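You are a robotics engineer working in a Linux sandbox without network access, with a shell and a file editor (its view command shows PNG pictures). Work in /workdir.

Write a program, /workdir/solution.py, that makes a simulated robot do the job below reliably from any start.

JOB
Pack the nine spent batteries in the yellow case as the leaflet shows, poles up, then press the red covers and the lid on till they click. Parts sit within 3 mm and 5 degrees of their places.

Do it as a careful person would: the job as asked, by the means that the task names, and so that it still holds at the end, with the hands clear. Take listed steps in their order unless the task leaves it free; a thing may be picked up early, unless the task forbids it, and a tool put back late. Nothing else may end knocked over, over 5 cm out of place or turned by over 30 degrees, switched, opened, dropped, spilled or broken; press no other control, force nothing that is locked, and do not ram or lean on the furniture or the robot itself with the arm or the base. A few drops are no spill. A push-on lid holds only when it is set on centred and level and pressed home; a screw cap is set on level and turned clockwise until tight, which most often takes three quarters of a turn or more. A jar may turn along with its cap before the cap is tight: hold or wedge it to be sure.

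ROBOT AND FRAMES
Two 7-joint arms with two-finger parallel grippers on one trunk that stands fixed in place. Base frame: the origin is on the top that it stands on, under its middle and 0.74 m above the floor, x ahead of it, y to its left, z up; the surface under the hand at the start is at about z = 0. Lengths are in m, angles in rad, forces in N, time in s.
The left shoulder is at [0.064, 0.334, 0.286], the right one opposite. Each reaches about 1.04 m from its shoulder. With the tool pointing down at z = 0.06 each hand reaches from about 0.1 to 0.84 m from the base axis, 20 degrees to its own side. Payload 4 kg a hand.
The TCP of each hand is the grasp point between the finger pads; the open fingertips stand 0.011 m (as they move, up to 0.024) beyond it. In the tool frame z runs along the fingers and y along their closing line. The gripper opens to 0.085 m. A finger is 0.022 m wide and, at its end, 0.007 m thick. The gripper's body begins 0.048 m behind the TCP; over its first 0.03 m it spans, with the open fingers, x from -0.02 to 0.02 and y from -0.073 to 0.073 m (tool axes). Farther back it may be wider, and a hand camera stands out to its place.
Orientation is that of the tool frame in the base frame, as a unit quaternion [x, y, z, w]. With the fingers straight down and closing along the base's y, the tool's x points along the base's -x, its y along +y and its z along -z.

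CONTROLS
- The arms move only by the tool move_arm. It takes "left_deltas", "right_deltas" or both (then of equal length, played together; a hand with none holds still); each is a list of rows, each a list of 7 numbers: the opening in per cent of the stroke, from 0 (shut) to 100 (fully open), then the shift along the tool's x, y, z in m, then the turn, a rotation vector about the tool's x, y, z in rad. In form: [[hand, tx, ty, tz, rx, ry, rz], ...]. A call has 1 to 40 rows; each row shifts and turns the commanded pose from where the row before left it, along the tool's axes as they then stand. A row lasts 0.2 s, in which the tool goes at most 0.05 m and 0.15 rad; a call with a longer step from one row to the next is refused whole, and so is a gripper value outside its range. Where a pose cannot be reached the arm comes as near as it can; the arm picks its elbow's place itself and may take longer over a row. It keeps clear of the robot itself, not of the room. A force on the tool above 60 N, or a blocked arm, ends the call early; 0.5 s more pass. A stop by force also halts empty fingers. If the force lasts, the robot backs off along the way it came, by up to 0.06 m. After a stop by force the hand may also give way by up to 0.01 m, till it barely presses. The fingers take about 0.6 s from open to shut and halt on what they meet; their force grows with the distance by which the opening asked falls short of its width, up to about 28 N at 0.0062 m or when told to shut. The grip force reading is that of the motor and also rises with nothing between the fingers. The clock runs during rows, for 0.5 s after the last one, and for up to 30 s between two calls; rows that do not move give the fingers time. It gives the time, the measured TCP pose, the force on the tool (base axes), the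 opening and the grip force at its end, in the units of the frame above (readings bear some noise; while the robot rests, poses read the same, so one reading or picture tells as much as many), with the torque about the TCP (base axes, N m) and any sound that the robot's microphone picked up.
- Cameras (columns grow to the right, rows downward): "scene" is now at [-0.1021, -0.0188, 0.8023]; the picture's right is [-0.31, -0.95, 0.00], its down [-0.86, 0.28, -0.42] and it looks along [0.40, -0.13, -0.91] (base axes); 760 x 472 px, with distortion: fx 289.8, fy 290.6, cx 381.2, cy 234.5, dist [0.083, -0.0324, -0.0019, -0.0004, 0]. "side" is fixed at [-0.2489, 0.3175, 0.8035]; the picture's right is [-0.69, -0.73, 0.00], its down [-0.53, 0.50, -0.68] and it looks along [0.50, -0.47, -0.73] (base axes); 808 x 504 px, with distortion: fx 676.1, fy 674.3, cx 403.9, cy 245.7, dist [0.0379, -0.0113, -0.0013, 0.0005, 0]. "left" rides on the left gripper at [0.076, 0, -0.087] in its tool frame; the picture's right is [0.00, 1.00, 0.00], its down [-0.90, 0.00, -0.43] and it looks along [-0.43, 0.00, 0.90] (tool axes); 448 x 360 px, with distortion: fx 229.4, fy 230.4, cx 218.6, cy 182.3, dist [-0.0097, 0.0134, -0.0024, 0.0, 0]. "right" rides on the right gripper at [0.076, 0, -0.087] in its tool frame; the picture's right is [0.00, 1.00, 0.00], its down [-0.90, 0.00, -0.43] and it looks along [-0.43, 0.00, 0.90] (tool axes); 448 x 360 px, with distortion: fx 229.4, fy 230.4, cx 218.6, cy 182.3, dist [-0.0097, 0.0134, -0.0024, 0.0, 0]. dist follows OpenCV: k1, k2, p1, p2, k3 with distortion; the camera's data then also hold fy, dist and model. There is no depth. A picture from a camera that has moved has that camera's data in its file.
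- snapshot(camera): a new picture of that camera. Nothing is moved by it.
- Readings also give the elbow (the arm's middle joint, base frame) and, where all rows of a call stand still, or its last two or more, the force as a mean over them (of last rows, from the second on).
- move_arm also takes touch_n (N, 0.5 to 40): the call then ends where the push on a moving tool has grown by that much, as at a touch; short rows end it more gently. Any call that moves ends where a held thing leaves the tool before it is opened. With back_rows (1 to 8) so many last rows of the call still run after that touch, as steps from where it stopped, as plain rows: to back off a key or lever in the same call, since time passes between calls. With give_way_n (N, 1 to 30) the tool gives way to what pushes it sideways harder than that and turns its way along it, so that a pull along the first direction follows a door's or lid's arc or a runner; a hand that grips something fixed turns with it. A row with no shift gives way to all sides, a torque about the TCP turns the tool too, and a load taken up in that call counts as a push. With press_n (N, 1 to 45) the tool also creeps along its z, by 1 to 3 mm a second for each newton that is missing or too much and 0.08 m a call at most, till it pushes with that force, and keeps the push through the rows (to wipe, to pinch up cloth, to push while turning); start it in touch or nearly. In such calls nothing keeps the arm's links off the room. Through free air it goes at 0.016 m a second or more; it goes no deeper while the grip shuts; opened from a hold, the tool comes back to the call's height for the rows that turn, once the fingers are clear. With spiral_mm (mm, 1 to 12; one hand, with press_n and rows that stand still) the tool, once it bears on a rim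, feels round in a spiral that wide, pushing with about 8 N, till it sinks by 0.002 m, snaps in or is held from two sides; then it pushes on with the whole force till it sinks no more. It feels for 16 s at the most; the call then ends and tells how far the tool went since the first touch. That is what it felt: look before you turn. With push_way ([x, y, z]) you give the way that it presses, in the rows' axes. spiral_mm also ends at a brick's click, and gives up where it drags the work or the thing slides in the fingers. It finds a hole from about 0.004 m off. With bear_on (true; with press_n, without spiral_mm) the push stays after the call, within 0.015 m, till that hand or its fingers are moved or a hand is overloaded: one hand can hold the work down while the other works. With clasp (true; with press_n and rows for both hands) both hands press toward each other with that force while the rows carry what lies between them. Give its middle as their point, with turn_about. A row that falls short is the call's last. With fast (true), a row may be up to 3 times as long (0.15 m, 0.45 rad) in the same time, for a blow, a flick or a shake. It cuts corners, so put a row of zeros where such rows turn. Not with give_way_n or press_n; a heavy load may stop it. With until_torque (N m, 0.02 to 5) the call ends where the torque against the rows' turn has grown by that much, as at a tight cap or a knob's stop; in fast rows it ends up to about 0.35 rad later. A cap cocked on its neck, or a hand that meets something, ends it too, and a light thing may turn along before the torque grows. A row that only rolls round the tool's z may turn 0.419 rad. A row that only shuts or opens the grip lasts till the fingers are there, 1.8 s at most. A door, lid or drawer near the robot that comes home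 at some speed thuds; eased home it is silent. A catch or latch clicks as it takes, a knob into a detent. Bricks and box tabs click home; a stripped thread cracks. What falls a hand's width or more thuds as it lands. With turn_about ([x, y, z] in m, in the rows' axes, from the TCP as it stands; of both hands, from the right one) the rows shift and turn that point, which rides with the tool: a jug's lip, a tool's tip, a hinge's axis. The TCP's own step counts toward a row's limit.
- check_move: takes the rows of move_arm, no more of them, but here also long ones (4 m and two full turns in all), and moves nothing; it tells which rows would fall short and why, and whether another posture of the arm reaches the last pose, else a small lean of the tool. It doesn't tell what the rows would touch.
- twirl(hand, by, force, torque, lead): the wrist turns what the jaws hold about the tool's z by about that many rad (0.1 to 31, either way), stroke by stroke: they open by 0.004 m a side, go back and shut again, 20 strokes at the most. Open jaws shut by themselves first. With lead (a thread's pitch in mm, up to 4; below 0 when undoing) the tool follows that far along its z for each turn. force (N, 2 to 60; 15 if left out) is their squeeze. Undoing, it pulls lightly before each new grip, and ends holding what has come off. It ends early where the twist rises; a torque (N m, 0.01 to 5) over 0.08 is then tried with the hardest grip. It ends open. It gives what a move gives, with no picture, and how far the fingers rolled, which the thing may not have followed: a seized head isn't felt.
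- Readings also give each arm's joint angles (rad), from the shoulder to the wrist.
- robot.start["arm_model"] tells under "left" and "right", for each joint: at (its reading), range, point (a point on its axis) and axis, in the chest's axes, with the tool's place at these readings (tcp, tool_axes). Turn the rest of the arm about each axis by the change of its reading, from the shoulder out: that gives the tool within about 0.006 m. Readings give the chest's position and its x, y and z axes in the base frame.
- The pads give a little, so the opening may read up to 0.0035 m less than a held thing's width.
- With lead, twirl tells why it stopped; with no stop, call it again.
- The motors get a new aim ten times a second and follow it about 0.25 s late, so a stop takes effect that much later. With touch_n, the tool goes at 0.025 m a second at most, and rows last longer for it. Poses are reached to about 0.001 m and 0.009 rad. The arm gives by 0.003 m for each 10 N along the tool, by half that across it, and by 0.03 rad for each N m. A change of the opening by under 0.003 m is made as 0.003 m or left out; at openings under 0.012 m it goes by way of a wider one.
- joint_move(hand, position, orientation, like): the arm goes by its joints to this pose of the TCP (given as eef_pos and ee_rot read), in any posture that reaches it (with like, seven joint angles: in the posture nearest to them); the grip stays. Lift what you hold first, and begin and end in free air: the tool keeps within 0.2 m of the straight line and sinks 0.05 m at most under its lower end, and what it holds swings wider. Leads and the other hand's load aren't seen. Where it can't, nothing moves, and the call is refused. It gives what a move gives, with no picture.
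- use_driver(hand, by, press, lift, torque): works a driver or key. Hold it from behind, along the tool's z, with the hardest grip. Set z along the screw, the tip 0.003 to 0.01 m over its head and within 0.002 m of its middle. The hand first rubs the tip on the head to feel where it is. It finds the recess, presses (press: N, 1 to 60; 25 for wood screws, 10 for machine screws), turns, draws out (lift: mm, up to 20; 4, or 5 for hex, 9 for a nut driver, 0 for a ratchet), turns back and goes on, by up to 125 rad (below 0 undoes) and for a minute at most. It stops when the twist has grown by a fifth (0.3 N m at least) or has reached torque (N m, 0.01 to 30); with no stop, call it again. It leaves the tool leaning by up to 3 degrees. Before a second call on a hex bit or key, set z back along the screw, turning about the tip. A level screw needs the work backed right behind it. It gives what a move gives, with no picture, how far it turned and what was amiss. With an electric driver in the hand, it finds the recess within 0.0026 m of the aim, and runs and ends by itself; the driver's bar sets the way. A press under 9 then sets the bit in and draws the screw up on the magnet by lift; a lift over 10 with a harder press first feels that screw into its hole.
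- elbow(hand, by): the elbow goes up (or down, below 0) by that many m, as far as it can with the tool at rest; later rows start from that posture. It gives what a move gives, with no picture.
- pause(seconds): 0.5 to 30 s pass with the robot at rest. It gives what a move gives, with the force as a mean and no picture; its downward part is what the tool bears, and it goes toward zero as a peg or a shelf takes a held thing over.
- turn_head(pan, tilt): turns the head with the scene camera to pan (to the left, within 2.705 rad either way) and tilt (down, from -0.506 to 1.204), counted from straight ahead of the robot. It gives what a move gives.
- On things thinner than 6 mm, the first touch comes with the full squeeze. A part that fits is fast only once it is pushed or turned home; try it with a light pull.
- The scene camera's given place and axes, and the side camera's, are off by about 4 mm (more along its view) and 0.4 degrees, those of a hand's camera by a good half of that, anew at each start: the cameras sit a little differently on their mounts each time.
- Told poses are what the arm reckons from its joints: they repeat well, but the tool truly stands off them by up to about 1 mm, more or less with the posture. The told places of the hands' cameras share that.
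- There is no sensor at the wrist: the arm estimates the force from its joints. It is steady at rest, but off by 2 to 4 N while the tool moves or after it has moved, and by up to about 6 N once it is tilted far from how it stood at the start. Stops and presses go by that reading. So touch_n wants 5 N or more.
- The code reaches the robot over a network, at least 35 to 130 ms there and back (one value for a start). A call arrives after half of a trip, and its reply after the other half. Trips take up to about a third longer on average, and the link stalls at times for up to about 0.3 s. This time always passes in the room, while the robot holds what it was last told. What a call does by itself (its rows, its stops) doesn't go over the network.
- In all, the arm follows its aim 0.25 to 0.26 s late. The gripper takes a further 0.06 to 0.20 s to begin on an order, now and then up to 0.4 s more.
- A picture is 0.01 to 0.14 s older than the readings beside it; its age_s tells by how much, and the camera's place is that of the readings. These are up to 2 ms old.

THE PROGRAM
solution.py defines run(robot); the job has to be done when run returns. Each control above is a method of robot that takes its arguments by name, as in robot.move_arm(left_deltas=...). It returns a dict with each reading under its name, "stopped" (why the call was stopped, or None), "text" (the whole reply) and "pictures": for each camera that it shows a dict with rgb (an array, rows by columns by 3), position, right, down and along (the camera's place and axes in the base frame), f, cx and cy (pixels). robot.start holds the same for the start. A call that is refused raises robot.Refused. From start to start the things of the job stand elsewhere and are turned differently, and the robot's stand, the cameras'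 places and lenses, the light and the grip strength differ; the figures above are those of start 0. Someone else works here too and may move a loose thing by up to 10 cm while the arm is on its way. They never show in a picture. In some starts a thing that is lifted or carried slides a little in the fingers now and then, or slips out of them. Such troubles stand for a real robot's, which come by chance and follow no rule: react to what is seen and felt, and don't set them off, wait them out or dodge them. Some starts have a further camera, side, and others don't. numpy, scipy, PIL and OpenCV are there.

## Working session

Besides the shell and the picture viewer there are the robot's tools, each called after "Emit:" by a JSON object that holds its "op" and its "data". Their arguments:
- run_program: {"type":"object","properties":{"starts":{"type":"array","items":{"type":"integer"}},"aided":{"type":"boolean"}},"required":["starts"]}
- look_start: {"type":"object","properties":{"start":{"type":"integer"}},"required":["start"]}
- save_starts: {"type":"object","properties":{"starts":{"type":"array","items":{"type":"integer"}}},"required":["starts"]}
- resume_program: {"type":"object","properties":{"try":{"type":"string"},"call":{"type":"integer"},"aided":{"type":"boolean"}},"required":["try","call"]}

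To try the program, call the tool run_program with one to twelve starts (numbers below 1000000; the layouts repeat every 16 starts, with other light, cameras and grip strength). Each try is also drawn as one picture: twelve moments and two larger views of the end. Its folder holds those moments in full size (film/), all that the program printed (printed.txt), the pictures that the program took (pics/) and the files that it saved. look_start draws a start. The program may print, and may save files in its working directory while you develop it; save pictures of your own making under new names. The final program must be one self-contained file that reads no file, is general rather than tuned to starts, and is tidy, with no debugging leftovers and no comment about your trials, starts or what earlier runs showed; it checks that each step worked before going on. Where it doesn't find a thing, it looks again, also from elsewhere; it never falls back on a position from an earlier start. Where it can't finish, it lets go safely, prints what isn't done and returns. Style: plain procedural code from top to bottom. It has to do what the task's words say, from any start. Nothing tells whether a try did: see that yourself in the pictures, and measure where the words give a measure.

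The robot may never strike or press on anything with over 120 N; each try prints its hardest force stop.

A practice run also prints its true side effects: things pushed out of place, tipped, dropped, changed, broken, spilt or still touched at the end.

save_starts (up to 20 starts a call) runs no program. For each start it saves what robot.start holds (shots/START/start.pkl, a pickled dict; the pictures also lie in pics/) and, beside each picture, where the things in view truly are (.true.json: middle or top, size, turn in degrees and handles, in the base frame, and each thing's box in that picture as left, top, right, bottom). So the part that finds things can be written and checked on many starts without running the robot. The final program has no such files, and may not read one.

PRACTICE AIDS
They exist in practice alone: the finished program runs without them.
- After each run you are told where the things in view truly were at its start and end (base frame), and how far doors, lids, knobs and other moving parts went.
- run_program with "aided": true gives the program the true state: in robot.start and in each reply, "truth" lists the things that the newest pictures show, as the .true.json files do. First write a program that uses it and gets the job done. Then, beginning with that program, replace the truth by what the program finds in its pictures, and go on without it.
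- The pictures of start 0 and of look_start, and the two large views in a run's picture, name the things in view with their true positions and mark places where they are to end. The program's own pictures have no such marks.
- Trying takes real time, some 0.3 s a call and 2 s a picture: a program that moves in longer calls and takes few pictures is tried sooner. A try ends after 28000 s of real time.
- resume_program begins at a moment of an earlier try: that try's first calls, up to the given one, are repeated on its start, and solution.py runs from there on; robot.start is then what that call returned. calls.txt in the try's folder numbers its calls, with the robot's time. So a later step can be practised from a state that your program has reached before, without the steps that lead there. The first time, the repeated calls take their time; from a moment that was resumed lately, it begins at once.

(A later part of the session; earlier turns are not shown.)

```bash
cd /workdir && cat src/plan.py src/motion.py
```

```text
# ---------------------------------------------------------------- the things on the table

def make_thing(kind, place, axes):
    return SimpleNamespace(kind=kind, place=np.array(place, float), axes=np.array(axes, float), home=None,
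                           match=0.0, sight=0.0, distance=1.0, view=None, doubted=False, failures=0, tried=[])


def half_height(kind, axes):
    """Half of a part's extent from the table up."""
    if kind in CELLS:
        return abs(axes[2, 2]) * HALF[kind][2] + np.hypot(*axes[2, :2]) * HALF[kind][0]
    return np.abs(axes[2]) @ HALF[kind]


def is_upright(thing):
    return thing.axes[2, 2] > 0.97


def solids_of(thing):
    half = HALF[thing.kind]
    if thing.kind in CELLS:
        return [prism(thing.place, [0, 0, half[2]], half[0], thing.axes)]
    if thing.kind == 'lid':
        return [prism(thing.place - 0.01 * thing.axes[:, 2], half - [0, 0, 0.01], 0, thing.axes),
                prism(thing.place + 0.0325 * thing.axes[:, 2], [0.035, 0.008, 0.01], 0, thing.axes)]
    return [prism(thing.place, half, 0, thing.axes)]


def obstacles(skip=()):
    """All that a hand must keep clear of, with a margin, but for the things in skip."""
    solids = [prism([0, 0, -0.5], [3, 3, 0.5])] + [widened(solid, 0.008) for solid in S.room]
    if S.middle is not None:
        edge = max([S.middle[1] + WORK_ZONE] + [thing.place[1] + 0.11 for thing in S.things])
        solids.append(prism([1.13, edge + 1, 0], [1, 1, 0.21]))
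    for thing in S.things:
        if not any(thing is skipped for skipped in skip):
            solids += [widened(solid, 0.002 if thing is S.case or thing.home is not None else 0.003) for solid in solids_of(thing)]
    return solids


def headroom():
    """The layer over the table in which parts may stand that have not been seen yet."""
    return prism([0, 0, 0], [3, 3, 0.07 if missing('lid') <= 0 else 0.095])


def part_balls(kind):
    """Rows of x, y, z, radius in a part's frame that outline it."""
    half = HALF[kind]
    if kind in CELLS:
        return np.array([(0, 0, z * (half[2] - half[0]), half[0]) for z in (-1, 0, 1)]
                        + [(x * half[0] * 0.53, y * half[0] * 0.53, z * (half[2] - 0.004), 0.004) for x, y, z in product((-1, 1), repeat=3)])
    if kind == 'lid':
        return np.array([(x * 0.1105, y * 0.0505, z, 0.01) for x in np.linspace(-1, 1, 9) for y in (-1, 0, 1) for z in (-0.0325, 0.0125)])
    return np.array([(*(np.array(corner) * (half - 0.004)), 0.004) for corner in product((-1, 1), (-1, 1), (-1, 0, 1))])


# ---------------------------------------------------------------- grasps

def in_case(kind, slot):
    """Where the middle of a part is when it is home."""
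    x, y = PLACES[kind][slot]
    return (S.case.place + S.case.axes @ [x, y, 0]) * [1, 1, 0] + [0, 0, SEAT[kind] + HALF[kind][2]]


def grasps(thing, leans):
    """Ways to take a part as it lies: the tool's place and axes in the part's frame, and the part's width."""
    kind, found = thing.kind, []
    top = thing.place[2] + half_height(kind, thing.axes)
    bottom = 2 * thing.place[2] - top
    lowest = bottom + (TIP_HEIGHT[kind] if is_upright(thing) else max(0.0025, top - bottom - 0.02))
    if kind in CELLS:
        lying = abs(thing.axes[2, 2]) < 0.7
        across = unit(np.cross([0, 0, 1.0], thing.axes[:, 2]))
        lines = [(sign * across, 2 * HALF[kind][0]) for sign in (-1, 1)] if lying else [
            (turn_z(angle)[:, 1], 2 * HALF[kind][0]) for angle in np.radians(np.arange(0, 360, 15))]
        lowest = bottom + 0.0025 if lying else lowest
    elif kind == 'lid':
        lines = [(sign * thing.axes[:, 1], HANDLE_WIDTH) for sign in (-1, 1)]
    else:
        lines = [(sign * thing.axes[:, i], 2 * HALF[kind][i]) for i in range(3) for sign in (-1, 1) if abs(thing.axes[2, i]) < 0.25]
    pad = np.array([(x, 0, -z) for x in np.linspace(-0.011, 0.011, 12) for z in np.linspace(0, 0.036, 19)])
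    for (line, width), lean in product(lines, leans):
        axes = tool_axes(np.arctan2(-line[0], line[1]), lean)
        points = (pad + [0, 0, tip_reach(width)]) @ axes.T
        rise = lowest - points[:, 2].min()
        patch = points[points[:, 2] + rise < top].mean(0)
        place = np.r_[thing.place[:2] - patch[:2], rise]
        found.append(SimpleNamespace(place=thing.axes.T @ (place - thing.place), axes=thing.axes.T @ axes, width=width))
    return found


def load_balls(kind, grasp):
    """The balls of a hand that holds a part."""
    balls = part_balls(kind)
    balls[:, :3] = (balls[:, :3] - grasp.place) @ grasp.axes
    return np.vstack([hand_balls(grasp.width), balls])


def carried_by(hand):
    return load_balls(S.held[0].kind, S.grip) if S.held and hand == S.working else hand_balls(S.opening[hand])


def posture_cost(q):
    """Grows as the elbow or the wrist straightens and as the elbow swings to the side."""
    return 2 * max(0, 0.9 - q[3]) + 0.6 * abs(np.sin(q[2]) * np.sin(q[1])) + 3 * max(0, 0.35 - abs(q[5]))


def stations(hand, thing, ways, poses, upward, solids, spare):
    """Clear postures for each way of holding a part at each of its poses, with the way in from above, cheapest first.

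    upward tells whether the hand leaves straight up or back along its own z; spare is the added opening.
    """
    found = []
    for width in {way.width for way in ways}:
        pairs = [(i, pose) for i, way in enumerate(ways) if way.width == width for pose in poses(way)]
        if not pairs:
            continue
        place = np.array([pose[0] + pose[1] @ ways[i].place for i, pose in pairs])
        axes = np.array([pose[1] @ ways[i].axes for i, pose in pairs])
        rise = np.array([max(0.03, CARRY_HEIGHT - pose[0][2] + half_height(thing.kind, pose[1])) for _, pose in pairs])
        out = rise[:, None] * (np.array([0, 0, 1.0]) if upward else axes[:, :, 2] / np.minimum(axes[:, 2:, 2], -0.6))
        balls = hand_balls(width + spare)
        fits = np.flatnonzero((axes[:, 2, 2] < -0.6) & (tool_slack(place, axes, balls, solids + trunk_solids()) > 0))
        if not len(fits):
            continue
        q, index = postures(hand, place[fits], axes[fits])
        index, room, limits = fits[index], np.full(len(q), 0.05), np.full(len(q), 1.0)
        for share in (0, 0.33, 0.67, 1):
            if not len(q):
                break
            q, arrived = inverse(hand, q, place[index] + share * out[index], axes[index], 3 if share else 0)
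            limits = np.minimum(limits, limit_room(hand, q))
            room = np.minimum(room, arm_slack(hand, q, balls, solids[1:]) - (0.003 if share == 1 else 0))
            good = arrived & (room > 0) & (limits > 0.04)
            q, index, room, limits = q[good], index[good], room[good], limits[good]
        for posture, k, gap, limit in zip(q, index, room, limits):
            lean = np.arccos(-axes[k, 2, 2].clip(-1, 1))
            cost = 3 * lean + 150 * max(0, 0.012 - gap) + 4 * max(0, 0.25 - limit) + posture_cost(posture)
            found.append(SimpleNamespace(way=pairs[k][0], pose=pairs[k][1], place=place[k], axes=axes[k], out=out[k], q=posture, cost=cost))
    return sorted(found, key=lambda station: station.cost)


def leaves_clear(thing, way, station, solids):
    """Whether the part in the hand stays clear of the rest on the straight way out."""
    shares = np.linspace(0.15, 1, 6)[:, None]
    balls = load_balls(thing.kind, way)[len(hand_balls(0)):]
    return tool_slack(station.place + shares * station.out, np.tile(station.axes, (6, 1, 1)), balls, solids[1:] + trunk_solids()).min() > -0.003


def home_poses(kind, slot):
    """For a way of holding a part, the turns in which it may sit in its place."""
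    def poses(way):
        if kind not in CELLS:
            return [(in_case(kind, slot), S.case.axes @ turn_z(angle)) for angle in (0, np.pi)]
        spin = np.arctan2(way.axes[1, 1], way.axes[0, 1])
        return [(in_case(kind, slot), S.case.axes @ turn_z(angle - spin)) for angle in np.radians([0, 60, 90, 120, 180, 240, 270, 300])]
    return poses


def plan_transfers(thing, poses, lean_sets, into_case, askew=(0,)):
    """Plans to take a part and set it down at one of its poses, best first: hand, grasp, where taken, where set.

    askew lists the turns that the shutting fingers may give the part.
    """
    solids = obstacles([thing])
    plans = []
    for leans in lean_sets:
        ways = grasps(thing, np.radians(leans))
        for hand in HANDS:
            takes = stations(hand, thing, ways, lambda way: [(thing.place, turn_z(angle) @ thing.axes) for angle in askew],
                             False, solids, PICK_SPARE[thing.kind])
            clear = {way: leaves_clear(thing, ways[way], take, solids) for way, take in {take.way: take for take in takes}.items()}
            usable = [way for way in clear if clear[way]]
            sets = stations(hand, thing, [ways[way] for way in usable], poses, into_case, solids, RELEASE_SPARE) if usable else []
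            for k, way in enumerate(usable):
                for take, put in product([t for t in takes if t.way == way][:3], [s for s in sets if s.way == k][:8]):
                    cost = (take.cost + put.cost + 0.2 * np.abs(take.q - put.q).max() + 0.1 * np.abs(take.q - joints(hand)).max()
                            + 0.5 * (hand != S.working) + 2 * max(0, -take.axes[2, 0])
                            + 2 * sum(np.abs(take.q - failed).max() < 0.3 for failed in thing.tried))
                    plans.append(SimpleNamespace(hand=hand, way=ways[way], take=take, put=put, cost=cost))
        if plans and min(plan.cost for plan in plans) < 2.5:
            break
    return sorted(plans, key=lambda plan: plan.cost)


# ---------------------------------------------------------------- paths

def leg_is_clear(hand, start, end, carried, solids):
    """Whether the straight way in the joints is clear; the margin fades in from what both ends have."""
    shares = np.linspace(0, 1, int(np.abs(end - start).max() / 0.03) + 3)
    room = arm_slack(hand, start + shares[:, None] * (end - start), carried, solids)
    steps = np.arange(len(shares))
    wanted = np.minimum(0.008, np.minimum(room[0] + 0.001 * steps, room[-1] + 0.001 * steps[::-1]) - 0.002)
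    return (room >= wanted).all()


def find_path(hand, start, goal, carried, solids, attempt=0):
    """Postures from start to goal with clear straight legs between them, or None."""
    if attempt == 0 and leg_is_clear(hand, start, goal, carried, solids):
        return [start, goal]
    rng = np.random.default_rng(attempt)
    count = 240
    shares = np.clip(rng.uniform(-0.2, 1.2, (count, 1)), 0, 1)
    vias = start + shares * (goal - start)
    _, _, tcp, tool = forward(hand, vias)
    reach = rng.uniform(0.1, 1, (count, 1)) ** 2
    vias, _ = inverse(hand, vias + reach * rng.normal(0, 0.3, (count, 7)),
                      tcp + reach * (rng.normal(0, 0.08, (count, 3)) + [0, 0, 0.2]), tool, 5)
    vias = vias[(limit_room(hand, vias) > 0.05) & (arm_slack(hand, vias, carried, solids) > 0.012)]
    nodes = np.vstack([start, goal, PARKED, *S.visited[hand][-12:], vias])
    lengths = np.linalg.norm((nodes[:, None] - nodes) * [1, 1.5, 1, 1.5, 0.5, 1, 0.3], axis=2) + 0.25
    lengths[0, 1] = lengths[1, 0] = 0
    verified = set()
    for _ in range(250):
        distance, before = dijkstra(lengths, indices=1, return_predecessors=True)
        if not np.isfinite(distance[0]):
            return None
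        route = [0]
        while route[-1] != 1:
            route.append(before[route[-1]])
        for a, b in zip(route, route[1:]):
            if (a, b) not in verified and not leg_is_clear(hand, nodes[a], nodes[b], carried, solids):
                lengths[a, b] = lengths[b, a] = 0
                break
            verified.add((a, b))
        else:
            return list(nodes[route])
    return None


def short_legs(hand, start, end):
    """The ends of legs short enough for the tool to stay near the straight line."""
    tcp = forward(hand, np.linspace(start, end, 13))[2]
    stray = np.linalg.norm(tcp - np.linspace(tcp[0], tcp[-1], 13), axis=1).max()
    if stray < 0.13 and tcp[:, 2].min() > min(tcp[0, 2], tcp[-1, 2]) - 0.03:
        return [end]
    return short_legs(hand, start, (start + end) / 2) + short_legs(hand, (start + end) / 2, end)
# ---------------------------------------------------------------- moving

def other(hand):
    return HANDS[1 - HANDS.index(hand)]


def joints(hand):
    return np.array(S.now[hand + '_joint angles'])


def tool_pose(hand):
    return np.array(S.now[hand + '_eef_pos']), Rotation.from_quat(S.now[hand + '_ee_rot']).as_matrix()


def play(hand, steps, **options):
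    """Runs rows of shifts and turns with the opening that the hand has been given."""
    opening = float(np.clip(100 * S.opening[hand] / STROKE, 0, 100))
    S.now = S.robot.move_arm(**{hand + '_deltas': [[opening, *map(float, step)] for step in steps]}, **options)
    S.clicked = S.clicked or any(sound in str(S.now.get('heard')) for sound in ('snap', 'click'))


def set_opening(hand, opening):
    if opening != S.opening[hand]:
        S.opening[hand] = opening
        play(hand, np.zeros((1, 6)))


def move(hand, place, axes, step=0.03, **options):
    """Takes the tool straight to a pose and tells whether it got there."""
    start, start_axes = tool_pose(hand)
    turn = Rotation.from_matrix(start_axes.T @ axes).as_rotvec()
    count = int(min(38, max(np.linalg.norm(place - start) / step, np.linalg.norm(turn) / 0.1))) + 1
    turned = start_axes @ Rotation.from_rotvec(np.arange(count)[:, None] * turn / count).as_matrix()
    steps = np.hstack([(place - start) @ turned, np.tile(turn, (count, 1))]) / count
    play(hand, np.vstack([steps, np.zeros((1, 6))]), **options)
    return not S.now['stopped'] and np.linalg.norm(tool_pose(hand)[0] - place) < 0.003


def shift(hand, by, step=0.03, **options):
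    place, axes = tool_pose(hand)
    return move(hand, place + by, axes, step, **options)


def travel(hand, goal):
    """Takes an arm through free air to a posture and tells whether it got there."""
    for attempt in range(5):
        path = find_path(hand, joints(hand), goal, carried_by(hand), obstacles() + [headroom()], attempt)
        if path is not None and follow(hand, path):
            return True
        if S.held and not holding(S.working):
            break
    return False


def follow(hand, path):
    S.visited[hand] += path[:-1]
    for posture in [end for start, goal in zip(path, path[1:]) for end in short_legs(hand, start, goal)]:
        points, _, tcp, tool = forward(hand, posture)
        try:
            S.now = S.robot.joint_move(hand=hand, position=tcp[0].tolist(), like=posture.tolist(),
                                       orientation=Rotation.from_matrix(tool[0]).as_quat().tolist())
        except S.robot.Refused:
            return False
        if S.now['stopped'] or np.abs(forward(hand, joints(hand))[0] - points).max() > 0.02 or np.abs(joints(hand) - posture).max() > 0.5:
            return False
    return True
```

```bash
cd /workdir && cat src/sight.py
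```

```text
# ---------------------------------------------------------------- pictures

def ramp(values, low, high):
    return np.clip((values - low) / (high - low), 0, 1)


def blurred(image, sigma):
    return cv2.GaussianBlur(image, (0, 0), sigma)


def colour_maps(rgb):
    """How much each pixel looks like each colour, judged against the wood of the table."""
    soft = blurred(rgb, 0.7) + 6
    r, b, light = np.log(soft[..., 0] / soft[..., 1]), np.log(soft[..., 2] / soft[..., 1]), soft.mean(2)
    brown = (r > 0.1) & (r < 0.5) & (b < -0.17) & (b > -0.6)
    if brown.mean() > 0.02:
        r, b = r - np.median(r[brown]) + 0.27, b - np.median(b[brown]) - 0.34
    wood = ramp(np.hypot(r - 0.27, b + 0.34), 0.25, 0.15)
    level = np.median(light[brown]) if brown.any() else np.median(light)
    sums = blurred(cv2.resize(np.dstack([wood * light, wood]), None, fx=0.125, fy=0.125, interpolation=cv2.INTER_AREA), 3)
    shade = light / cv2.resize((sums[..., 0] + 0.01 * level) / (sums[..., 1] + 0.01), light.shape[::-1])
    grey = ramp(np.hypot(r, b - 0.03), 0.32, 0.18)
    disc = cv2.getStructuringElement(cv2.MORPH_ELLIPSE, (19, 19))
    return {'wood': wood, 'red': ramp(r, 0.5, 0.75) * ramp(b, -0.55, -0.35),
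            'yellow': ramp(b, -0.55, -0.75) * ramp(r, -0.1, 0.05) * ramp(r, 0.6, 0.45),
            'blue': ramp(b - 0.5 * r, 0.15, 0.3), 'green': ramp(-r - 0.3 * b, 0.12, 0.3) * ramp(b, -0.1, -0.3),
            'silver': grey * ramp(shade, 0.6, 0.9), 'white': grey * ramp(shade, 1.3, 1.7),
            'slate': grey * ramp(shade, 1.1, 0.8), 'dark': ramp(shade, 0.95, 0.7),
            'spot': grey * ramp(light / cv2.morphologyEx(light, cv2.MORPH_OPEN, disc), 1.25, 1.7),
            'hole': ramp(cv2.morphologyEx(light, cv2.MORPH_CLOSE, np.ones((61, 61), np.uint8)) / light, 1.2, 1.6)}


def make_view(camera, picture):
    """A picture freed from the lens's distortion, with its colours and the camera's told pose."""
    lens = np.array([[picture['f'], 0, picture['cx']], [0, picture.get('fy', picture['f']), picture['cy']], [0, 0, 1]], float)
    size = picture['rgb'].shape[1::-1]
    u, v = cv2.initUndistortRectifyMap(lens, np.array(picture.get('dist', np.zeros(5)), float), None, lens, size, cv2.CV_32FC1)
    rgb = cv2.remap(picture['rgb'], u, v, cv2.INTER_CUBIC, borderMode=cv2.BORDER_REPLICATE).astype(np.float32)
    axes = Rotation.from_matrix(np.stack([picture['right'], picture['down'], picture['along']], 1)).as_matrix()
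    view = SimpleNamespace(camera=camera, lens=lens, rgb=rgb, colour=colour_maps(rgb), told=(np.array(picture['position'], float), axes),
                           framed=(u > 1) & (v > 1) & (u < size[0] - 2) & (v < size[1] - 2))
    set_mount(view)
    return view


def set_mount(view):
    """Corrects the told pose of the camera by what is known of its mount."""
    place, axes = view.told
    error = S.mount[view.camera]
    view.place = place + (axes @ error[:3] if view.camera in HANDS else error[:3])
    view.axes = axes @ Rotation.from_rotvec(error[3:]).as_matrix()


def project(view, points):
    local = (points - view.place) @ view.axes
    return local[..., :2] / np.maximum(local[..., 2:], 0.001) * np.diag(view.lens)[:2] + view.lens[:2, 2]


def at_height(view, pixels, height):
    """Where the rays through pixels meet a level plane."""
    flat = (np.asarray(pixels) - view.lens[:2, 2]) / np.diag(view.lens)[:2]
    rays = flat @ view.axes[:, :2].T + view.axes[:, 2]
    return view.place + rays * (height - view.place[2]) / np.minimum(rays[..., 2:], -0.001)


def sample(image, pixels):
    """The image's values at rows of pixels; zero outside it."""
    grid = np.clip(pixels, -9, 9999).astype(np.float32).reshape(-1, pixels.shape[-2], 2)
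    return cv2.remap(image.astype(np.float32, copy=False), grid, None, cv2.INTER_LINEAR).reshape(pixels.shape[:-1] + image.shape[2:])


def paint(mask, view, points):
    """Marks the outline of those points that lie before the camera."""
    ahead = points[(points - view.place) @ view.axes[:, 2] > (0.015 if view.camera in HANDS else 0.1)]
    if len(ahead) > 2:
        cv2.fillConvexPoly(mask, cv2.convexHull(np.round(project(view, ahead)).astype(np.int32)), 1)


def paint_solids(mask, view, solids):
    round_about = np.c_[circle(1, corners=12), np.zeros(12)]
    lattice = np.array(list(product((-1, 1), np.linspace(-1, 1, 5), np.linspace(-1, 1, 5))))
    for solid in solids:
        points = (lattice[:, None] * solid[3:6] + solid[6] * round_about).reshape(-1, 3)
        paint(mask, view, points @ solid[7:].reshape(3, 3).T + solid[:3])
    return mask


def hide_robot(view):
    """Notes where the robot and the leaflets stand in the picture."""
    mask = paint_solids((~view.framed).astype(np.uint8), view, [solid for solid in trunk_solids() if solid[2] < 0.7] + S.leaflets)
    for hand in HANDS:
        balls = hand_balls(S.now[hand + '_width'])
        centres, radii = robot_balls(hand, joints(hand), balls)
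        place, axes = tool_pose(hand)
        centres[0, -len(balls):] = place + balls[:, :3] @ axes.T
        for centre, radius in zip(centres[0], radii):
            if np.linalg.norm(centre - view.place) > radius + 0.01:
                side = unit(np.cross(centre - view.place, [0.01, 0.6, 0.8]))
                paint(mask, view, centre + circle(radius, corners=12) @ [side, np.cross(side, unit(centre - view.place))])
    view.hidden = cv2.dilate(mask, np.ones((7, 7), np.uint8))


# ---------------------------------------------------------------- what the things look like

def circle(radius, x=0.0, y=0.0, corners=24):
    angles = np.arange(corners) * 2 * np.pi / corners
    return np.c_[x + radius * np.cos(angles), y + radius * np.sin(angles)]


def rectangle(half_x, half_y, x=0.0, y=0.0):
    return np.array([(1, 1), (-1, 1), (-1, -1), (1, -1)]) * [half_x, half_y] + [x, y]


def level_face(outline, z, colour):
    return np.c_[outline, np.full(len(outline), z)], colour


def drum(outline, levels, bands, bottom, top):
    """The faces of an upright body: corners and colour of each. A band's colours take turns round it."""
    rings = [level_face(outline, z, None)[0] for z in levels]
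    return [(rings[0][::-1], bottom), (rings[-1], top)] + [
        (np.array([low[i - 1], low[i], high[i], high[i - 1]]), colours[i % len(colours)])
        for low, high, colours in zip(rings, rings[1:], bands) for i in range(len(outline))]


def faces_of(kind):
    x, y, z = HALF[kind]
    if kind in CELLS:
        return drum(circle(x), [-z, 0.53 * z, z - 0.0015], [[SEED_COLOURS[kind][0]], ['silver']], 'silver', 'silver')
    if kind == 'block':
        return (drum(rectangle(x, y), [-z, -0.012, z - 0.003], [['dark', 'yellow'], ['dark']], 'slate', 'slate')
                + [level_face(circle(0.0035, side * 0.0064, 0, 8), z - 0.0005, 'spot') for side in (-1, 1)])
    if kind == 'cover':
        return drum(rectangle(x, y), [-z, z], [['red']], 'red', 'red')
    if kind == 'lid':
        return drum(rectangle(0.035, 0.008), [z - 0.02, z], [['yellow']], 'yellow', 'yellow')
    top = MOUTH['block'] - z
    return ([level_face(rectangle(0.1135, 0.0535), top, 'slate')] + drum(rectangle(x, y), [-z, 0], [['yellow']], None, None)[2:]
            + [level_face(circle(HALF[cell][0] + 0.001, *place), top, 'hole') for cell in CELLS for place in PLACES[cell]]
            + [level_face(rectangle(0.0138, 0.0093, *place), top, 'hole') for place in PLACES['block']])


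def make_model(kind):
    """Points along the edges of a thing's faces and points on them, in its own frame, with their colours."""
    faces = [(corners, colour, np.cross(corners, np.roll(corners, -1, 0)).sum(0) / 2) for corners, colour in faces_of(kind)]
    across = {(*end, *start): face for face in faces for start, end in zip(face[0], np.roll(face[0], -1, 0))}
    spacing = 0.005 if kind == 'case' else 0.002
    weights = np.array([np.linalg.norm(area) * {'spot': 6, 'hole': 2}.get(colour, 1) for _, colour, area in faces])
    rng, edges, patches = np.random.default_rng(0), [], []
    for (corners, colour, area), count in zip(faces, np.ceil(140 * weights / weights.sum()).astype(int)):
        for start, end in zip(corners, np.roll(corners, -1, 0)):
            neighbour = across.get((*start, *end))
            beyond = neighbour[2] if neighbour and neighbour[1] == colour else -area
            steps = int(np.ceil(np.linalg.norm(end - start) / spacing))
            if kind != 'case' or colour != 'yellow':
                edges += [(start + (i + 0.5) / steps * (end - start), (end - start) / steps, unit(area), beyond, colour) for i in range(steps)]
        for along, out in zip((np.arange(count) + rng.random()) / count * len(corners), rng.uniform(0.1, 0.8, count) ** 0.5):
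            rim = corners[int(along) - 1] + along % 1 * (corners[int(along)] - corners[int(along) - 1])
            patches.append((corners.mean(0) + out * (rim - corners.mean(0)), unit(area), colour))
    return SimpleNamespace(edges=[np.array(column) for column in zip(*edges)], patches=[np.array(column) for column in zip(*patches)])


def colour_at(view, colours, pixels):
    """How well the picture shows each row's colour at that row's pixels."""
    shown = np.zeros(pixels.shape[:-1], np.float32)
    for colour in set(colours):
        shown[colours == colour] = sample(view.colour[colour], pixels[colours == colour])
    return shown


def colour_match(view, kind, places, axes, hidden):
    """For each pose, how well the picture's colours fit a thing there, and how much of it is in sight."""
    points, normals, colours = S.models[kind].patches
    eyes = np.einsum('mi,mij->mj', view.place - places, axes)
    weights = np.maximum(unit(eyes[None] - points[:, None]) @ normals[:, :, None], 0)[..., 0]
    pixels = project(view, (points @ axes.transpose(0, 2, 1) + places[:, None]).transpose(1, 0, 2))
    seen = weights * sample(1 - hidden, pixels)
    return (seen * colour_at(view, colours, pixels)).sum(0) / (seen.sum(0) + 0.05 * weights.sum(0)), seen.sum(0) / weights.sum(0)


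# ---------------------------------------------------------------- fitting edges

def twists(pivot, shifts, turns):
    """Rows of shift and turn about the base frame's origin, for shifts along and turns about the given axes."""
    return np.array([(*shift, 0, 0, 0) for shift in shifts] + [(*np.cross(pivot, turn), *turn) for turn in turns])


def twist_thing(thing, twist):
    thing.place = thing.place + twist[:3] + np.cross(twist[3:], thing.place)
    thing.axes = Rotation.from_rotvec(twist[3:]).as_matrix() @ thing.axes


def edge_profiles(view, thing, freedoms, reach, hidden):
    """For each edge point in sight: how much of an edge lies at each half pixel across it, and how each freedom moves it."""
    points, tangents, normals, beyond, colours = S.models[thing.kind].edges
    eyes = unit((view.place - thing.place) @ thing.axes - points)
    points, tangents = points @ thing.axes.T + thing.place, tangents @ thing.axes.T
    pixels = project(view, points)
    along = project(view, points + tangents) - pixels
    used = ((eyes * normals).sum(1) > 0) & ((eyes * beyond).sum(1) <= 0) & (sample(1 - hidden, pixels) > 0.9)
    if used.sum() < 8:
        return np.zeros((0, 4 * reach + 1)), np.zeros((0, len(freedoms))), np.zeros(0)
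    points, pixels, along, colours = points[used], pixels[used], along[used], colours[used]
    outward = unit(along)[:, ::-1] * [-1, 1]
    grid = pixels[:, None] + np.arange(-2 * reach - 3, 2 * reach + 4)[:, None] / 2 * outward[:, None]
    rgb = sum(sample(view.rgb, grid + side * unit(along)[:, None]) for side in (-0.8, 0, 0.8)) / 3
    step = rgb[:, 4:-2] + rgb[:, 5:-1] - rgb[:, 2:-4] - rgb[:, 1:-5]
    contrast = np.linalg.norm(step - 0.5 * step.mean(2, keepdims=True), axis=2) / (rgb.mean((1, 2))[:, None] + 20)
    shown = colour_at(view, colours, grid)
    gate = cv2.blur(shown[:, :-6] * (1 - 0.7 * shown[:, 6:]), (3, 1))
    moved = points + 1e-5 * (freedoms[:, None, :3] + np.cross(freedoms[:, None, 3:], points))
    slopes = ((project(view, moved) - pixels) * outward).sum(2).T * 1e5
    return np.minimum(1.5 * gate, 1) * contrast / (contrast + 0.12), slopes, np.minimum(np.linalg.norm(along, axis=1), 3) / 3


def best_step(profiles, slopes, weights, spread):
    """The step within about spread that lays the model's edges best on the picture's, and the mean edge found then."""
    middle, rows = profiles.shape[1] // 2, np.arange(len(profiles))
    padded = np.pad(profiles, ((0, 0), (1, 1)))

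    def found(steps):
        return padded[rows, np.clip(np.round(2 * steps @ slopes.T).astype(int) + middle + 1, 0, 2 * middle + 2)] @ weights

    rng = np.random.default_rng(0)
    best = np.zeros((1, len(spread)))
    for scale in (1, 0.7, 0.5, 0.3, 0.2, 0.1):
        tries = np.vstack([best, best[rng.integers(len(best), size=300)] + scale * spread * rng.normal(size=(300, len(spread)))])
        best = tries[np.argsort(0.3 * ((tries / spread) ** 2).sum(1) - found(tries))[:8]]
    step, offsets = best[0], np.arange(-middle, middle + 1) / 2
    for _ in range(6):
        near = profiles ** 6 * np.exp(-0.5 * (offsets - (slopes @ step)[:, None]) ** 2 / 1.2 ** 2) + 1e-12
        peak = near @ offsets / near.sum(1)
        trust = weights * near.max(1) ** (1 / 3) / (1 + ((peak - slopes @ step) / 0.6) ** 2) / 0.7 ** 2
        step = np.linalg.solve(slopes.T * trust @ slopes + np.diag(spread ** -2.0), slopes.T @ (trust * peak))
    return step, found(step[None])[0] / (weights.sum() + 2)


def fit(view, thing, freedoms, spread, hidden, reaches=(6, 3)):
    """Moves a thing within its freedoms till its edges lie on the picture's; tells how well they do."""
    match = 0.0
    for reach in reaches:
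        profiles, slopes, weights = edge_profiles(view, thing, freedoms, reach, hidden)
        if not len(profiles):
            return 0.0
        step, match = best_step(profiles, slopes, weights, np.array(spread))
        twist_thing(thing, step @ freedoms)
    return match


def on_table(thing):
    """The freedoms of a thing that rests on a level top."""
    return twists(thing.place, np.eye(3)[:2], np.eye(3)[2:])


def calibrate(views):
    """Fits the case and the mounts of the hands' cameras to all the views at once."""
    spread = np.array([0.008, 0.008, 0.03] + ([0.003] * 3 + [0.005] * 3) * 2)
    for reach in (10, 5, 3, 3):
        measured = []
        for view in views:
            freedoms = np.zeros((15, 6))
            freedoms[:3] = on_table(S.case)
            freedoms[3 + 6 * HANDS.index(view.camera):][:6] = -twists(view.place, view.axes.T, view.axes.T)
            measured.append(edge_profiles(view, S.case, freedoms, reach, view.hidden))
        step, match = best_step(*map(np.concatenate, zip(*measured)), spread)
        twist_thing(S.case, step[:3] @ on_table(S.case))
        for hand, change in zip(HANDS, step[3:].reshape(2, 6)):
            S.mount[hand] = S.mount[hand] + change
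        for view in views:
            set_mount(view)
    return match
```

```bash
cd /workdir && cat src/find.py src/look.py
```

```text
# ---------------------------------------------------------------- finding things

def rests(kind):
    """The ways in which a thing can rest on a level top, upright first."""
    tips = [np.eye(3), turn_y(np.pi), turn_y(np.pi / 2), turn_y(np.pi / 2) @ turn_z(np.pi / 2)]
    return tips[:1 if kind in ('case', 'lid') else 3 if kind in CELLS else 4]


def blobs(view, kind, hidden):
    """The middle pixels of the patches that have a thing's colour and about its size."""
    found = []
    for colour in SEED_COLOURS[kind]:
        mask = cv2.morphologyEx(((view.colour[colour] > 0.5) & (hidden == 0)).astype(np.uint8), cv2.MORPH_OPEN, np.ones((2, 2), np.uint8))
        _, _, stats, middles = cv2.connectedComponentsWithStats(mask)
        places = at_height(view, middles[1:], MARK_HEIGHT[kind])
        distance = np.linalg.norm(places - view.place, axis=1)
        area = stats[1:, 4] * (distance / view.lens[0, 0]) ** 2
        least, most = (0.004, 0.06) if kind == 'case' else (0.00002 if colour == 'spot' else 0.00006, 0.005)
        fitting = (area > least) & (area < most) & (stats[1:, 4] > 8)
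        if kind != 'case':
            fitting &= (distance < SIGHT) & in_work_zone(places)
        found += list(middles[1:][fitting][np.argsort(-area[fitting])])
    return found


def judge(view, thing, hidden, spread=(0.003, 0.003, 0.08)):
    """Fits a resting thing to the picture and notes how well its edges and its colours agree with it."""
    count = 2 if thing.kind in CELLS and abs(thing.axes[2, 2]) > 0.9 else 3
    edges = fit(view, thing, on_table(thing)[:count], spread[:count], hidden)
    colours, sight = colour_match(view, thing.kind, thing.place[None], thing.axes[None], hidden)
    thing.match, thing.sight, thing.distance = edges * colours[0], sight[0], np.linalg.norm(thing.place - view.place)
    return thing.match


def best_poses(view, kind, place, rest, step, yaws, hidden):
    """For each yaw, the place of a small grid where a thing's colours fit best, and how well; best first."""
    tries = np.array(list(product(yaws, step * np.arange(-2, 3), step * np.arange(-2, 3))))
    places = place + np.c_[tries[:, 1:], np.zeros(len(tries))]
    colours, sight = colour_match(view, kind, places, Rotation.from_rotvec(tries[:, :1] * [0, 0, 1]).as_matrix() @ rest, hidden)
    scores = (colours * (sight + 1) / 2).reshape(len(yaws), 25)
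    return [(places[25 * i + scores[i].argmax()], yaws[i], scores[i].max()) for i in np.argsort(-scores.max(1))]


def locate(view, kind, pixel, rest, floor, hidden):
    """The thing that best explains a patch, resting in the given way."""
    height, step = floor + half_height(kind, rest), 0.02 if kind == 'case' else 0.007
    place = at_height(view, pixel, floor + MARK_HEIGHT[kind] if rest[2, 2] > 0.5 else height) * [1, 1, 0] + [0, 0, height]
    standing = abs(rest[2, 2]) > 0.5
    yaws = np.arange(1 if standing and kind in CELLS else 12 if standing and kind != 'case' else 24) * np.pi / 12
    found = [make_thing(kind, place, rest)]
    for start, yaw, score in best_poses(view, kind, place, rest, step, yaws, hidden)[:4]:
        if score > 0.25:
            start, yaw, _ = best_poses(view, kind, start, rest, 0.35 * step, yaw + np.array([0, -0.09, 0.09])[:len(yaws)], hidden)[0]
            found.append(make_thing(kind, start, turn_z(yaw) @ rest))
            judge(view, found[-1], hidden, (0.004, 0.004, 0.04) if kind == 'case' else (0.003, 0.003, 0.08))
    return max(found, key=lambda thing: thing.match)


def blocked(eye, points, solid):
    """Whether a solid stands between the eye and each point."""
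    return gaps(points[:, None] + np.linspace(0.15, 1, 24)[:, None] ** 2 * (eye - points[:, None]), solid).min(1) < 0.002


def screen(view, things):
    """The part of the picture that the robot, the leaflets and these things take up."""
    return paint_solids(view.hidden.copy(), view, [widened(solid, 0.002) for thing in things for solid in solids_of(thing)])


def screen_before(view, thing):
    """The part of the picture where something stands before a thing."""
    points = S.models[thing.kind].edges[0][::5] @ thing.axes.T + thing.place
    points = points[points[:, 2] > (0.034 if thing.home is not None else -1)]
    return screen(view, [front for front in S.things
                         if front is not thing and any(blocked(view.place, points, solid).any() for solid in solids_of(front))])


def forget(thing):
    S.things = [known for known in S.things if known is not thing]


def loose(kind):
    return [thing for thing in S.things if thing.kind == kind and thing.home is None]


def missing(kind):
    """How many parts of a kind are not accounted for."""
    return len(PLACES[kind]) - sum(thing.kind == kind and not thing.doubted for thing in S.things + S.held)


def track(view, thing):
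    """Looks for a known loose part where it was last seen."""
    hidden, trial = screen_before(view, thing), make_thing(thing.kind, thing.place, thing.axes)
    distance = np.linalg.norm(thing.place - view.place)
    if distance > SIGHT or colour_match(view, thing.kind, thing.place[None], thing.axes[None], hidden)[1][0] < 0.75:
        return
    points = S.models[thing.kind].patches[0] @ thing.axes.T + thing.place
    if judge(view, trial, hidden) > KNOWN_MATCH:
        thing.view, thing.doubted = view, False
        if distance < max(thing.distance, 0.25):
            thing.place, thing.axes, thing.match, thing.distance = trial.place, trial.axes, trial.match, distance
    elif sample(view.colour['wood'], project(view, points)).mean() > 0.8:
        forget(thing)
    elif distance < max(thing.distance, 0.3):
        thing.doubted = True


def discover(view, kind):
    """Adds the parts of a kind that explain patches for which no known thing stands."""
    hidden = screen(view, [thing for thing in S.things if not thing.doubted])
    for pixel in blobs(view, kind, hidden)[:12]:
        if hidden[int(pixel[1]), int(pixel[0])]:
            continue
        thing = locate(view, kind, pixel, np.eye(3), 0, hidden)
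        if S.upset:
            tipped = [locate(view, kind, pixel, rest, 0, hidden) for rest in rests(kind)[1:]]
            thing = max([thing] + tipped, key=lambda found: found.match)
        if thing.match > NEW_MATCH and thing.sight > 0.85:
            for known in S.things:
                if known.doubted and np.linalg.norm(known.place - thing.place) < 0.03:
                    forget(known)
            thing.view = view
            S.things.append(thing)
            paint_solids(hidden, view, [widened(solid, 0.002) for solid in solids_of(thing)])


def notice(view):
    """Brings the list of things and the map of what is still to be searched up to date with a picture."""
    for thing in [thing for kind in PLACES for thing in loose(kind)]:
        track(view, thing)
    for kind in ('lid', *CELLS, 'cover', 'block'):
        if missing(kind) > 0:
            discover(view, kind)
    explained = screen(view, S.things)
    low, high = project(view, S.points + 0.005 * UP), project(view, S.points + 0.045 * UP)
    seen = (sample(cv2.erode(1 - explained, np.ones((7, 7), np.uint8)), low) > 0.9) & (np.linalg.norm(S.points - view.place, axis=1) < SIGHT - 0.05)
    S.bare[seen] = ((sample(view.colour['wood'], low) > 0.5) & (sample(view.colour['wood'] + explained, high) > 0.5))[seen]
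    S.times_seen += seen & (sample(cv2.erode(1 - view.hidden, np.ones((51, 51), np.uint8)), low) > 0.9)
    for thing in S.things:
        S.bare |= gaps(S.points, solids_of(thing)[0]) < 0.012


def find_case(views, others):
    """The case as the best of these pictures shows it, or None."""
    found = [locate(view, 'case', pixel, np.eye(3), 0, hidden)
             for view in views for hidden in [screen(view, others)] for pixel in blobs(view, 'case', hidden)]
    found = [case for case in found if case.match > KNOWN_MATCH and case.sight > 0.4]
    return max(found, key=lambda case: case.match * case.sight, default=None)


# ---------------------------------------------------------------- the room

def table_grid():
    x, y = np.meshgrid(np.arange(-0.13, 0.95, 0.005), np.arange(-1.1, 0.8, 0.005), indexing='ij')
    return np.dstack([x, y, np.zeros_like(x)])


def wood_map(views, grid):
    """Where the pictures show the bare top of the table."""
    seen = np.array([sample(view.framed, project(view, grid)) for view in views])
    wood = np.array([sample(view.colour['wood'], project(view, grid)) for view in views])
    return ((seen * wood).sum(0) > 0.5 * seen.sum(0) + 0.1).astype(np.uint8)


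def least_band(values, share=0.4):
    """The middle of the lowest band of values that is at least this share as dense as the densest."""
    near = np.abs(values - values[:, None]) < 0.008
    counts = near.sum(1)
    return np.median(values[near[np.where(counts >= share * counts.max(), values, np.inf).argmin()]])


def measure_room(views):
    """Finds the wall at the right, the wall at the back and the leaflets from where the table's wood ends."""
    grid = table_grid()
    _, labels, stats, _ = cv2.connectedComponentsWithStats(wood_map(views, grid), connectivity=4)
    wood = (labels > 0) & (stats[labels, 4] > 300)
    if wood.sum() < 2000:
        raise Unfinished('the table is not in sight')
    xs, ys = grid[:, 0, 0], grid[0, :, 1]
    S.side_wall = least_band(ys[wood.argmax(1)][wood.any(1)]) - 0.0025
    depth = np.where(wood.any(0), xs[::-1][wood[::-1].argmax(0)] + 0.0025, xs[0])
    foot = least_band(depth[wood.any(0)], 1.0)
    S.back_wall = max(np.percentile(depth, 98), foot + 0.2)
    ends = np.flatnonzero(np.diff(np.r_[0, (depth < foot + 0.015) & (ys > S.side_wall + 0.02), 0])).reshape(-1, 2) - [0, 1]
    slope = turn_y(-LEAFLET_SLOPE)
    S.leaflets = [prism([foot, (right + left) / 2, 0] + slope @ [0.164, 0, -0.1], [0.164, (left - right) / 2, 0.1], 0, slope)
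                  for right, left in ys[ends] if left - right > 0.15]
    S.room = [prism([0, S.side_wall - 1.015, 1], [3, 1, 2]), prism([S.back_wall + 1, 0, 1], [1, 3, 2])] + S.leaflets


def in_work_zone(points):
    """Whether points lie on the part of the table round the case that belongs to this job."""
    offset = points - S.middle
    return ((np.abs(offset[:, :2]) < WORK_ZONE).all(1) & (points[:, 1] > S.side_wall)
            & np.all([gaps(points * [1, 1, 0], solid) > 0 for solid in S.room + trunk_solids()], 0))


def map_table(views):
    """Lays a grid of points over the work zone and notes which of them the head sees bare."""
    grid = table_grid()
    wood = wood_map(views, grid)
    front = least_band(grid[:, 0, 0][wood.argmax(0)][wood.any(0)])
    points = grid[::2, ::2].reshape(-1, 3)
    inside = in_work_zone(points) & (points[:, 0] > front + 0.025) & (points[:, 1] > S.side_wall + 0.012)
    inside &= np.all([gaps(points, solid) > 0.015 for solid in S.room + trunk_solids()], 0)
    S.points, S.times_seen = points[inside], np.zeros(inside.sum(), int)
    S.bare = cv2.erode(wood, np.ones((2, 2), np.uint8))[::2, ::2].ravel()[inside] > 0
# ---------------------------------------------------------------- looking about

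def take_view(camera):
    view = make_view(camera, S.robot.snapshot(camera=camera)['pictures'][camera])
    hide_robot(view)
    return view


def head_views():
    views = []
    for pan in (-0.9, -0.3, 0.3):
        S.now = S.robot.turn_head(pan=pan, tilt=1.15)
        views.append(take_view('scene'))
    return views


def look(hand):
    """Takes a picture with a hand's camera and notes what it shows."""
    view = take_view(hand)
    for thing in S.held:
        place, axes = tool_pose(hand)
        thing.axes = axes @ S.grip.axes.T
        thing.place = place - thing.axes @ S.grip.place
        view.hidden = screen(view, [thing])
    notice(view)
    return view


def viewpoints(hand, aim, leans):
    """Clear postures in which a hand's camera sees a point from above, with a cost that grows where it has looked before."""
    eye_place, eye_axes = S.eye[hand]
    settings = list(product(np.arange(12) * np.pi / 6, leans, (0.24, 0.32)))
    axes = np.array([tool_axes(yaw, lean) for yaw, lean, _ in settings])
    sights = axes @ (eye_axes @ unit(np.array([0, -0.15, 1.0])))
    eyes = aim - np.array(settings)[:, 2:] * sights
    solids = [solid for solid in obstacles()[1:] + trunk_solids() if gaps(aim, solid) > 0.003]
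    costs = np.array([6.0 * any(blocked(eye, aim[None], solid)[0] for solid in solids) for eye in eyes]) + 4 * np.array(settings)[:, 2]
    for seen_by, earlier_aim, earlier_sight in S.looks:
        if np.linalg.norm(earlier_aim - aim) < 0.04:
            costs += (3 if seen_by == hand else 1.5) * np.exp(-(np.linalg.norm(sights - earlier_sight, axis=1) / 0.4) ** 2)
    q, index = postures(hand, eyes - axes @ eye_place, axes)
    if not len(q):
        return []
    clear = (limit_room(hand, q) > 0.1) & (arm_slack(hand, q, carried_by(hand), obstacles() + [headroom()]) > 0.015)
    clear &= forward(hand, q)[0][:, 5:, 0].min(1) > 0.08
    return [SimpleNamespace(hand=hand, q=posture, sight=sights[k],
                            cost=costs[k] + posture_cost(posture) + 0.3 * np.abs(posture - joints(hand)).max() + 1.5 * (hand != S.working))
            for posture, k in zip(q[clear], index[clear])]


def go_to_view(aim, hands=HANDS, leans=(-0.1, 0.2)):
    """Takes a hand to a fresh view of a point and gives that hand, or None."""
    for _ in range(3):
        options = [option for hand in ([S.working] if S.held else hands) for option in viewpoints(hand, aim, leans)]
        if not options:
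            return None
        best = min(options, key=lambda option: option.cost)
        S.looks.append((best.hand, aim, best.sight))
        if work_with(best.hand) and travel(best.hand, best.q):
            play(best.hand, np.zeros((1, 6)))
            return best.hand
    return None


def look_at(aim, leans=(0.3, 0.5)):
    hand = go_to_view(aim, HANDS, leans)
    return look(hand) if hand else None


def park(hand):
    """Takes an arm up and out of the way."""
    if np.abs(joints(hand) - PARKED).max() > 0.3 and not travel(hand, PARKED):
        return False
    S.resting[hand] = joints(hand)
    return True


def work_with(hand):
    if not park(other(hand)):
        return False
    S.working = hand
    return True


def overview():
    """Takes the arms out of the way and pictures the whole table with the head."""
    if not all([park(hand) for hand in HANDS]):
        raise Unfinished('an arm cannot be taken out of the way')
    S.overview = head_views()


def study_room():
    """Finds the walls, the leaflets and the case, and measures how the cameras sit."""
    measure_room(head_views())
    S.room = S.room[:1] + [prism([1.6, 0, 1], [1, 3, 2]), prism([0, 0, 0], [3, 3, 0.28])]
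    for hand in HANDS:
        shift(hand, UP * max(0, 0.4 - tool_pose(hand)[0][2]))
        S.resting[hand] = joints(hand)
    for _ in range(3):
        overview()
        S.case = find_case(S.overview, [])
        if S.case:
            break
    else:
        raise Unfinished('the case is not in sight')
    measure_room(S.overview)
    S.middle, S.things = S.case.place, [S.case]
    views = [take_view(hand) for hand in HANDS for _ in range(4) if go_to_view(S.case.place + 0.016 * UP, [hand])]
    if not views or calibrate(views) < KNOWN_MATCH:
        S.case = find_case(views, [])
        if S.case is None or calibrate(views) < KNOWN_MATCH:
            raise Unfinished('the case cannot be measured')
        S.things = [S.case]
    elif np.linalg.norm(S.case.place - S.middle) < 0.02:
        S.mount['scene'][:3] = S.case.place - S.middle
    for view in S.overview:
        set_mount(view)
    measure_room(S.overview)
    map_table(S.overview)
    for view in views:
        notice(view)


def search(kinds):
    """Looks at what the head could not tell apart or could not see, till the parts of these kinds are accounted for."""
    for _ in range(16):
        left = np.flatnonzero(~S.bare & (S.times_seen < 3))
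        if not len(left) or all(missing(kind) <= 0 for kind in kinds):
            return
        points = S.points[left]
        shown = np.any([sample(1 - cv2.dilate(screen(view, S.things), np.ones((7, 7), np.uint8)), project(view, points)) > 0.5
                        for view in S.overview], 0)
        point = points[np.argmin(np.linalg.norm(points - S.middle, axis=1) - 0.3 * shown + 0.15 * S.times_seen[left])]
        apart = np.linalg.norm(points - point, axis=1)
        S.times_seen[left[apart < 0.04]] += 1
        look_at((point + points[apart < 0.1].mean(0)) / 2 + 0.02 * UP)


def parts_to_take(kind):
    """The loose parts of a kind, surest first; where none is known, they are looked for."""
    for attempt in range(4):
        for thing in loose(kind):
            if thing.doubted and thing.failures < 6:
                thing.failures += 1
                look_at(thing.place)
        parts = [thing for thing in loose(kind) if not thing.doubted and thing.failures < 6]
        if parts:
            return sorted(parts, key=lambda thing: thing.failures - thing.match)
        if attempt < 3:
            S.upset = S.upset or attempt > 0
            overview()
            map_table(S.overview)
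            search([kind])
    raise Unfinished(f'no {kind} can be found')


def place_case(case):
    """Takes the case to stand at a new pose, with all that is packed in it."""
    turn = case.axes @ S.case.axes.T
    for thing in S.things:
        if thing.home is not None:
            thing.place, thing.axes = case.place + turn @ (thing.place - S.case.place), turn @ thing.axes
    S.case.place, S.case.axes = case.place, case.axes


def check_case(view):
    """Follows the case in a picture; tells whether it was seen where it is taken to be."""
    case = make_thing('case', S.case.place, S.case.axes)
    hidden = screen(view, [thing for thing in S.things if thing is not S.case])
    if judge(view, case, hidden, (0.002, 0.002, 0.015)) < NEW_MATCH:
        return False
    if np.linalg.norm(case.place - S.case.place) < 0.002:
        case.place = (case.place + S.case.place) / 2
        case.axes = Rotation.from_matrix([case.axes, S.case.axes]).mean().as_matrix()
    place_case(case)
    return True


def find_case_again():
    """Looks for the case from several sides; tells whether it is known where it stands."""
    for _ in range(4):
        view = look_at(S.case.place + 0.016 * UP, (-0.1, 0.2))
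        if view and check_case(view):
            return True
        case = find_case([view], [thing for kind in PLACES for thing in loose(kind)]) if view else None
        if case:
            case.axes = case.axes @ turn_z(np.pi * (case.axes[:, 0] @ S.case.axes[:, 0] < 0))
            place_case(case)
    return False
```

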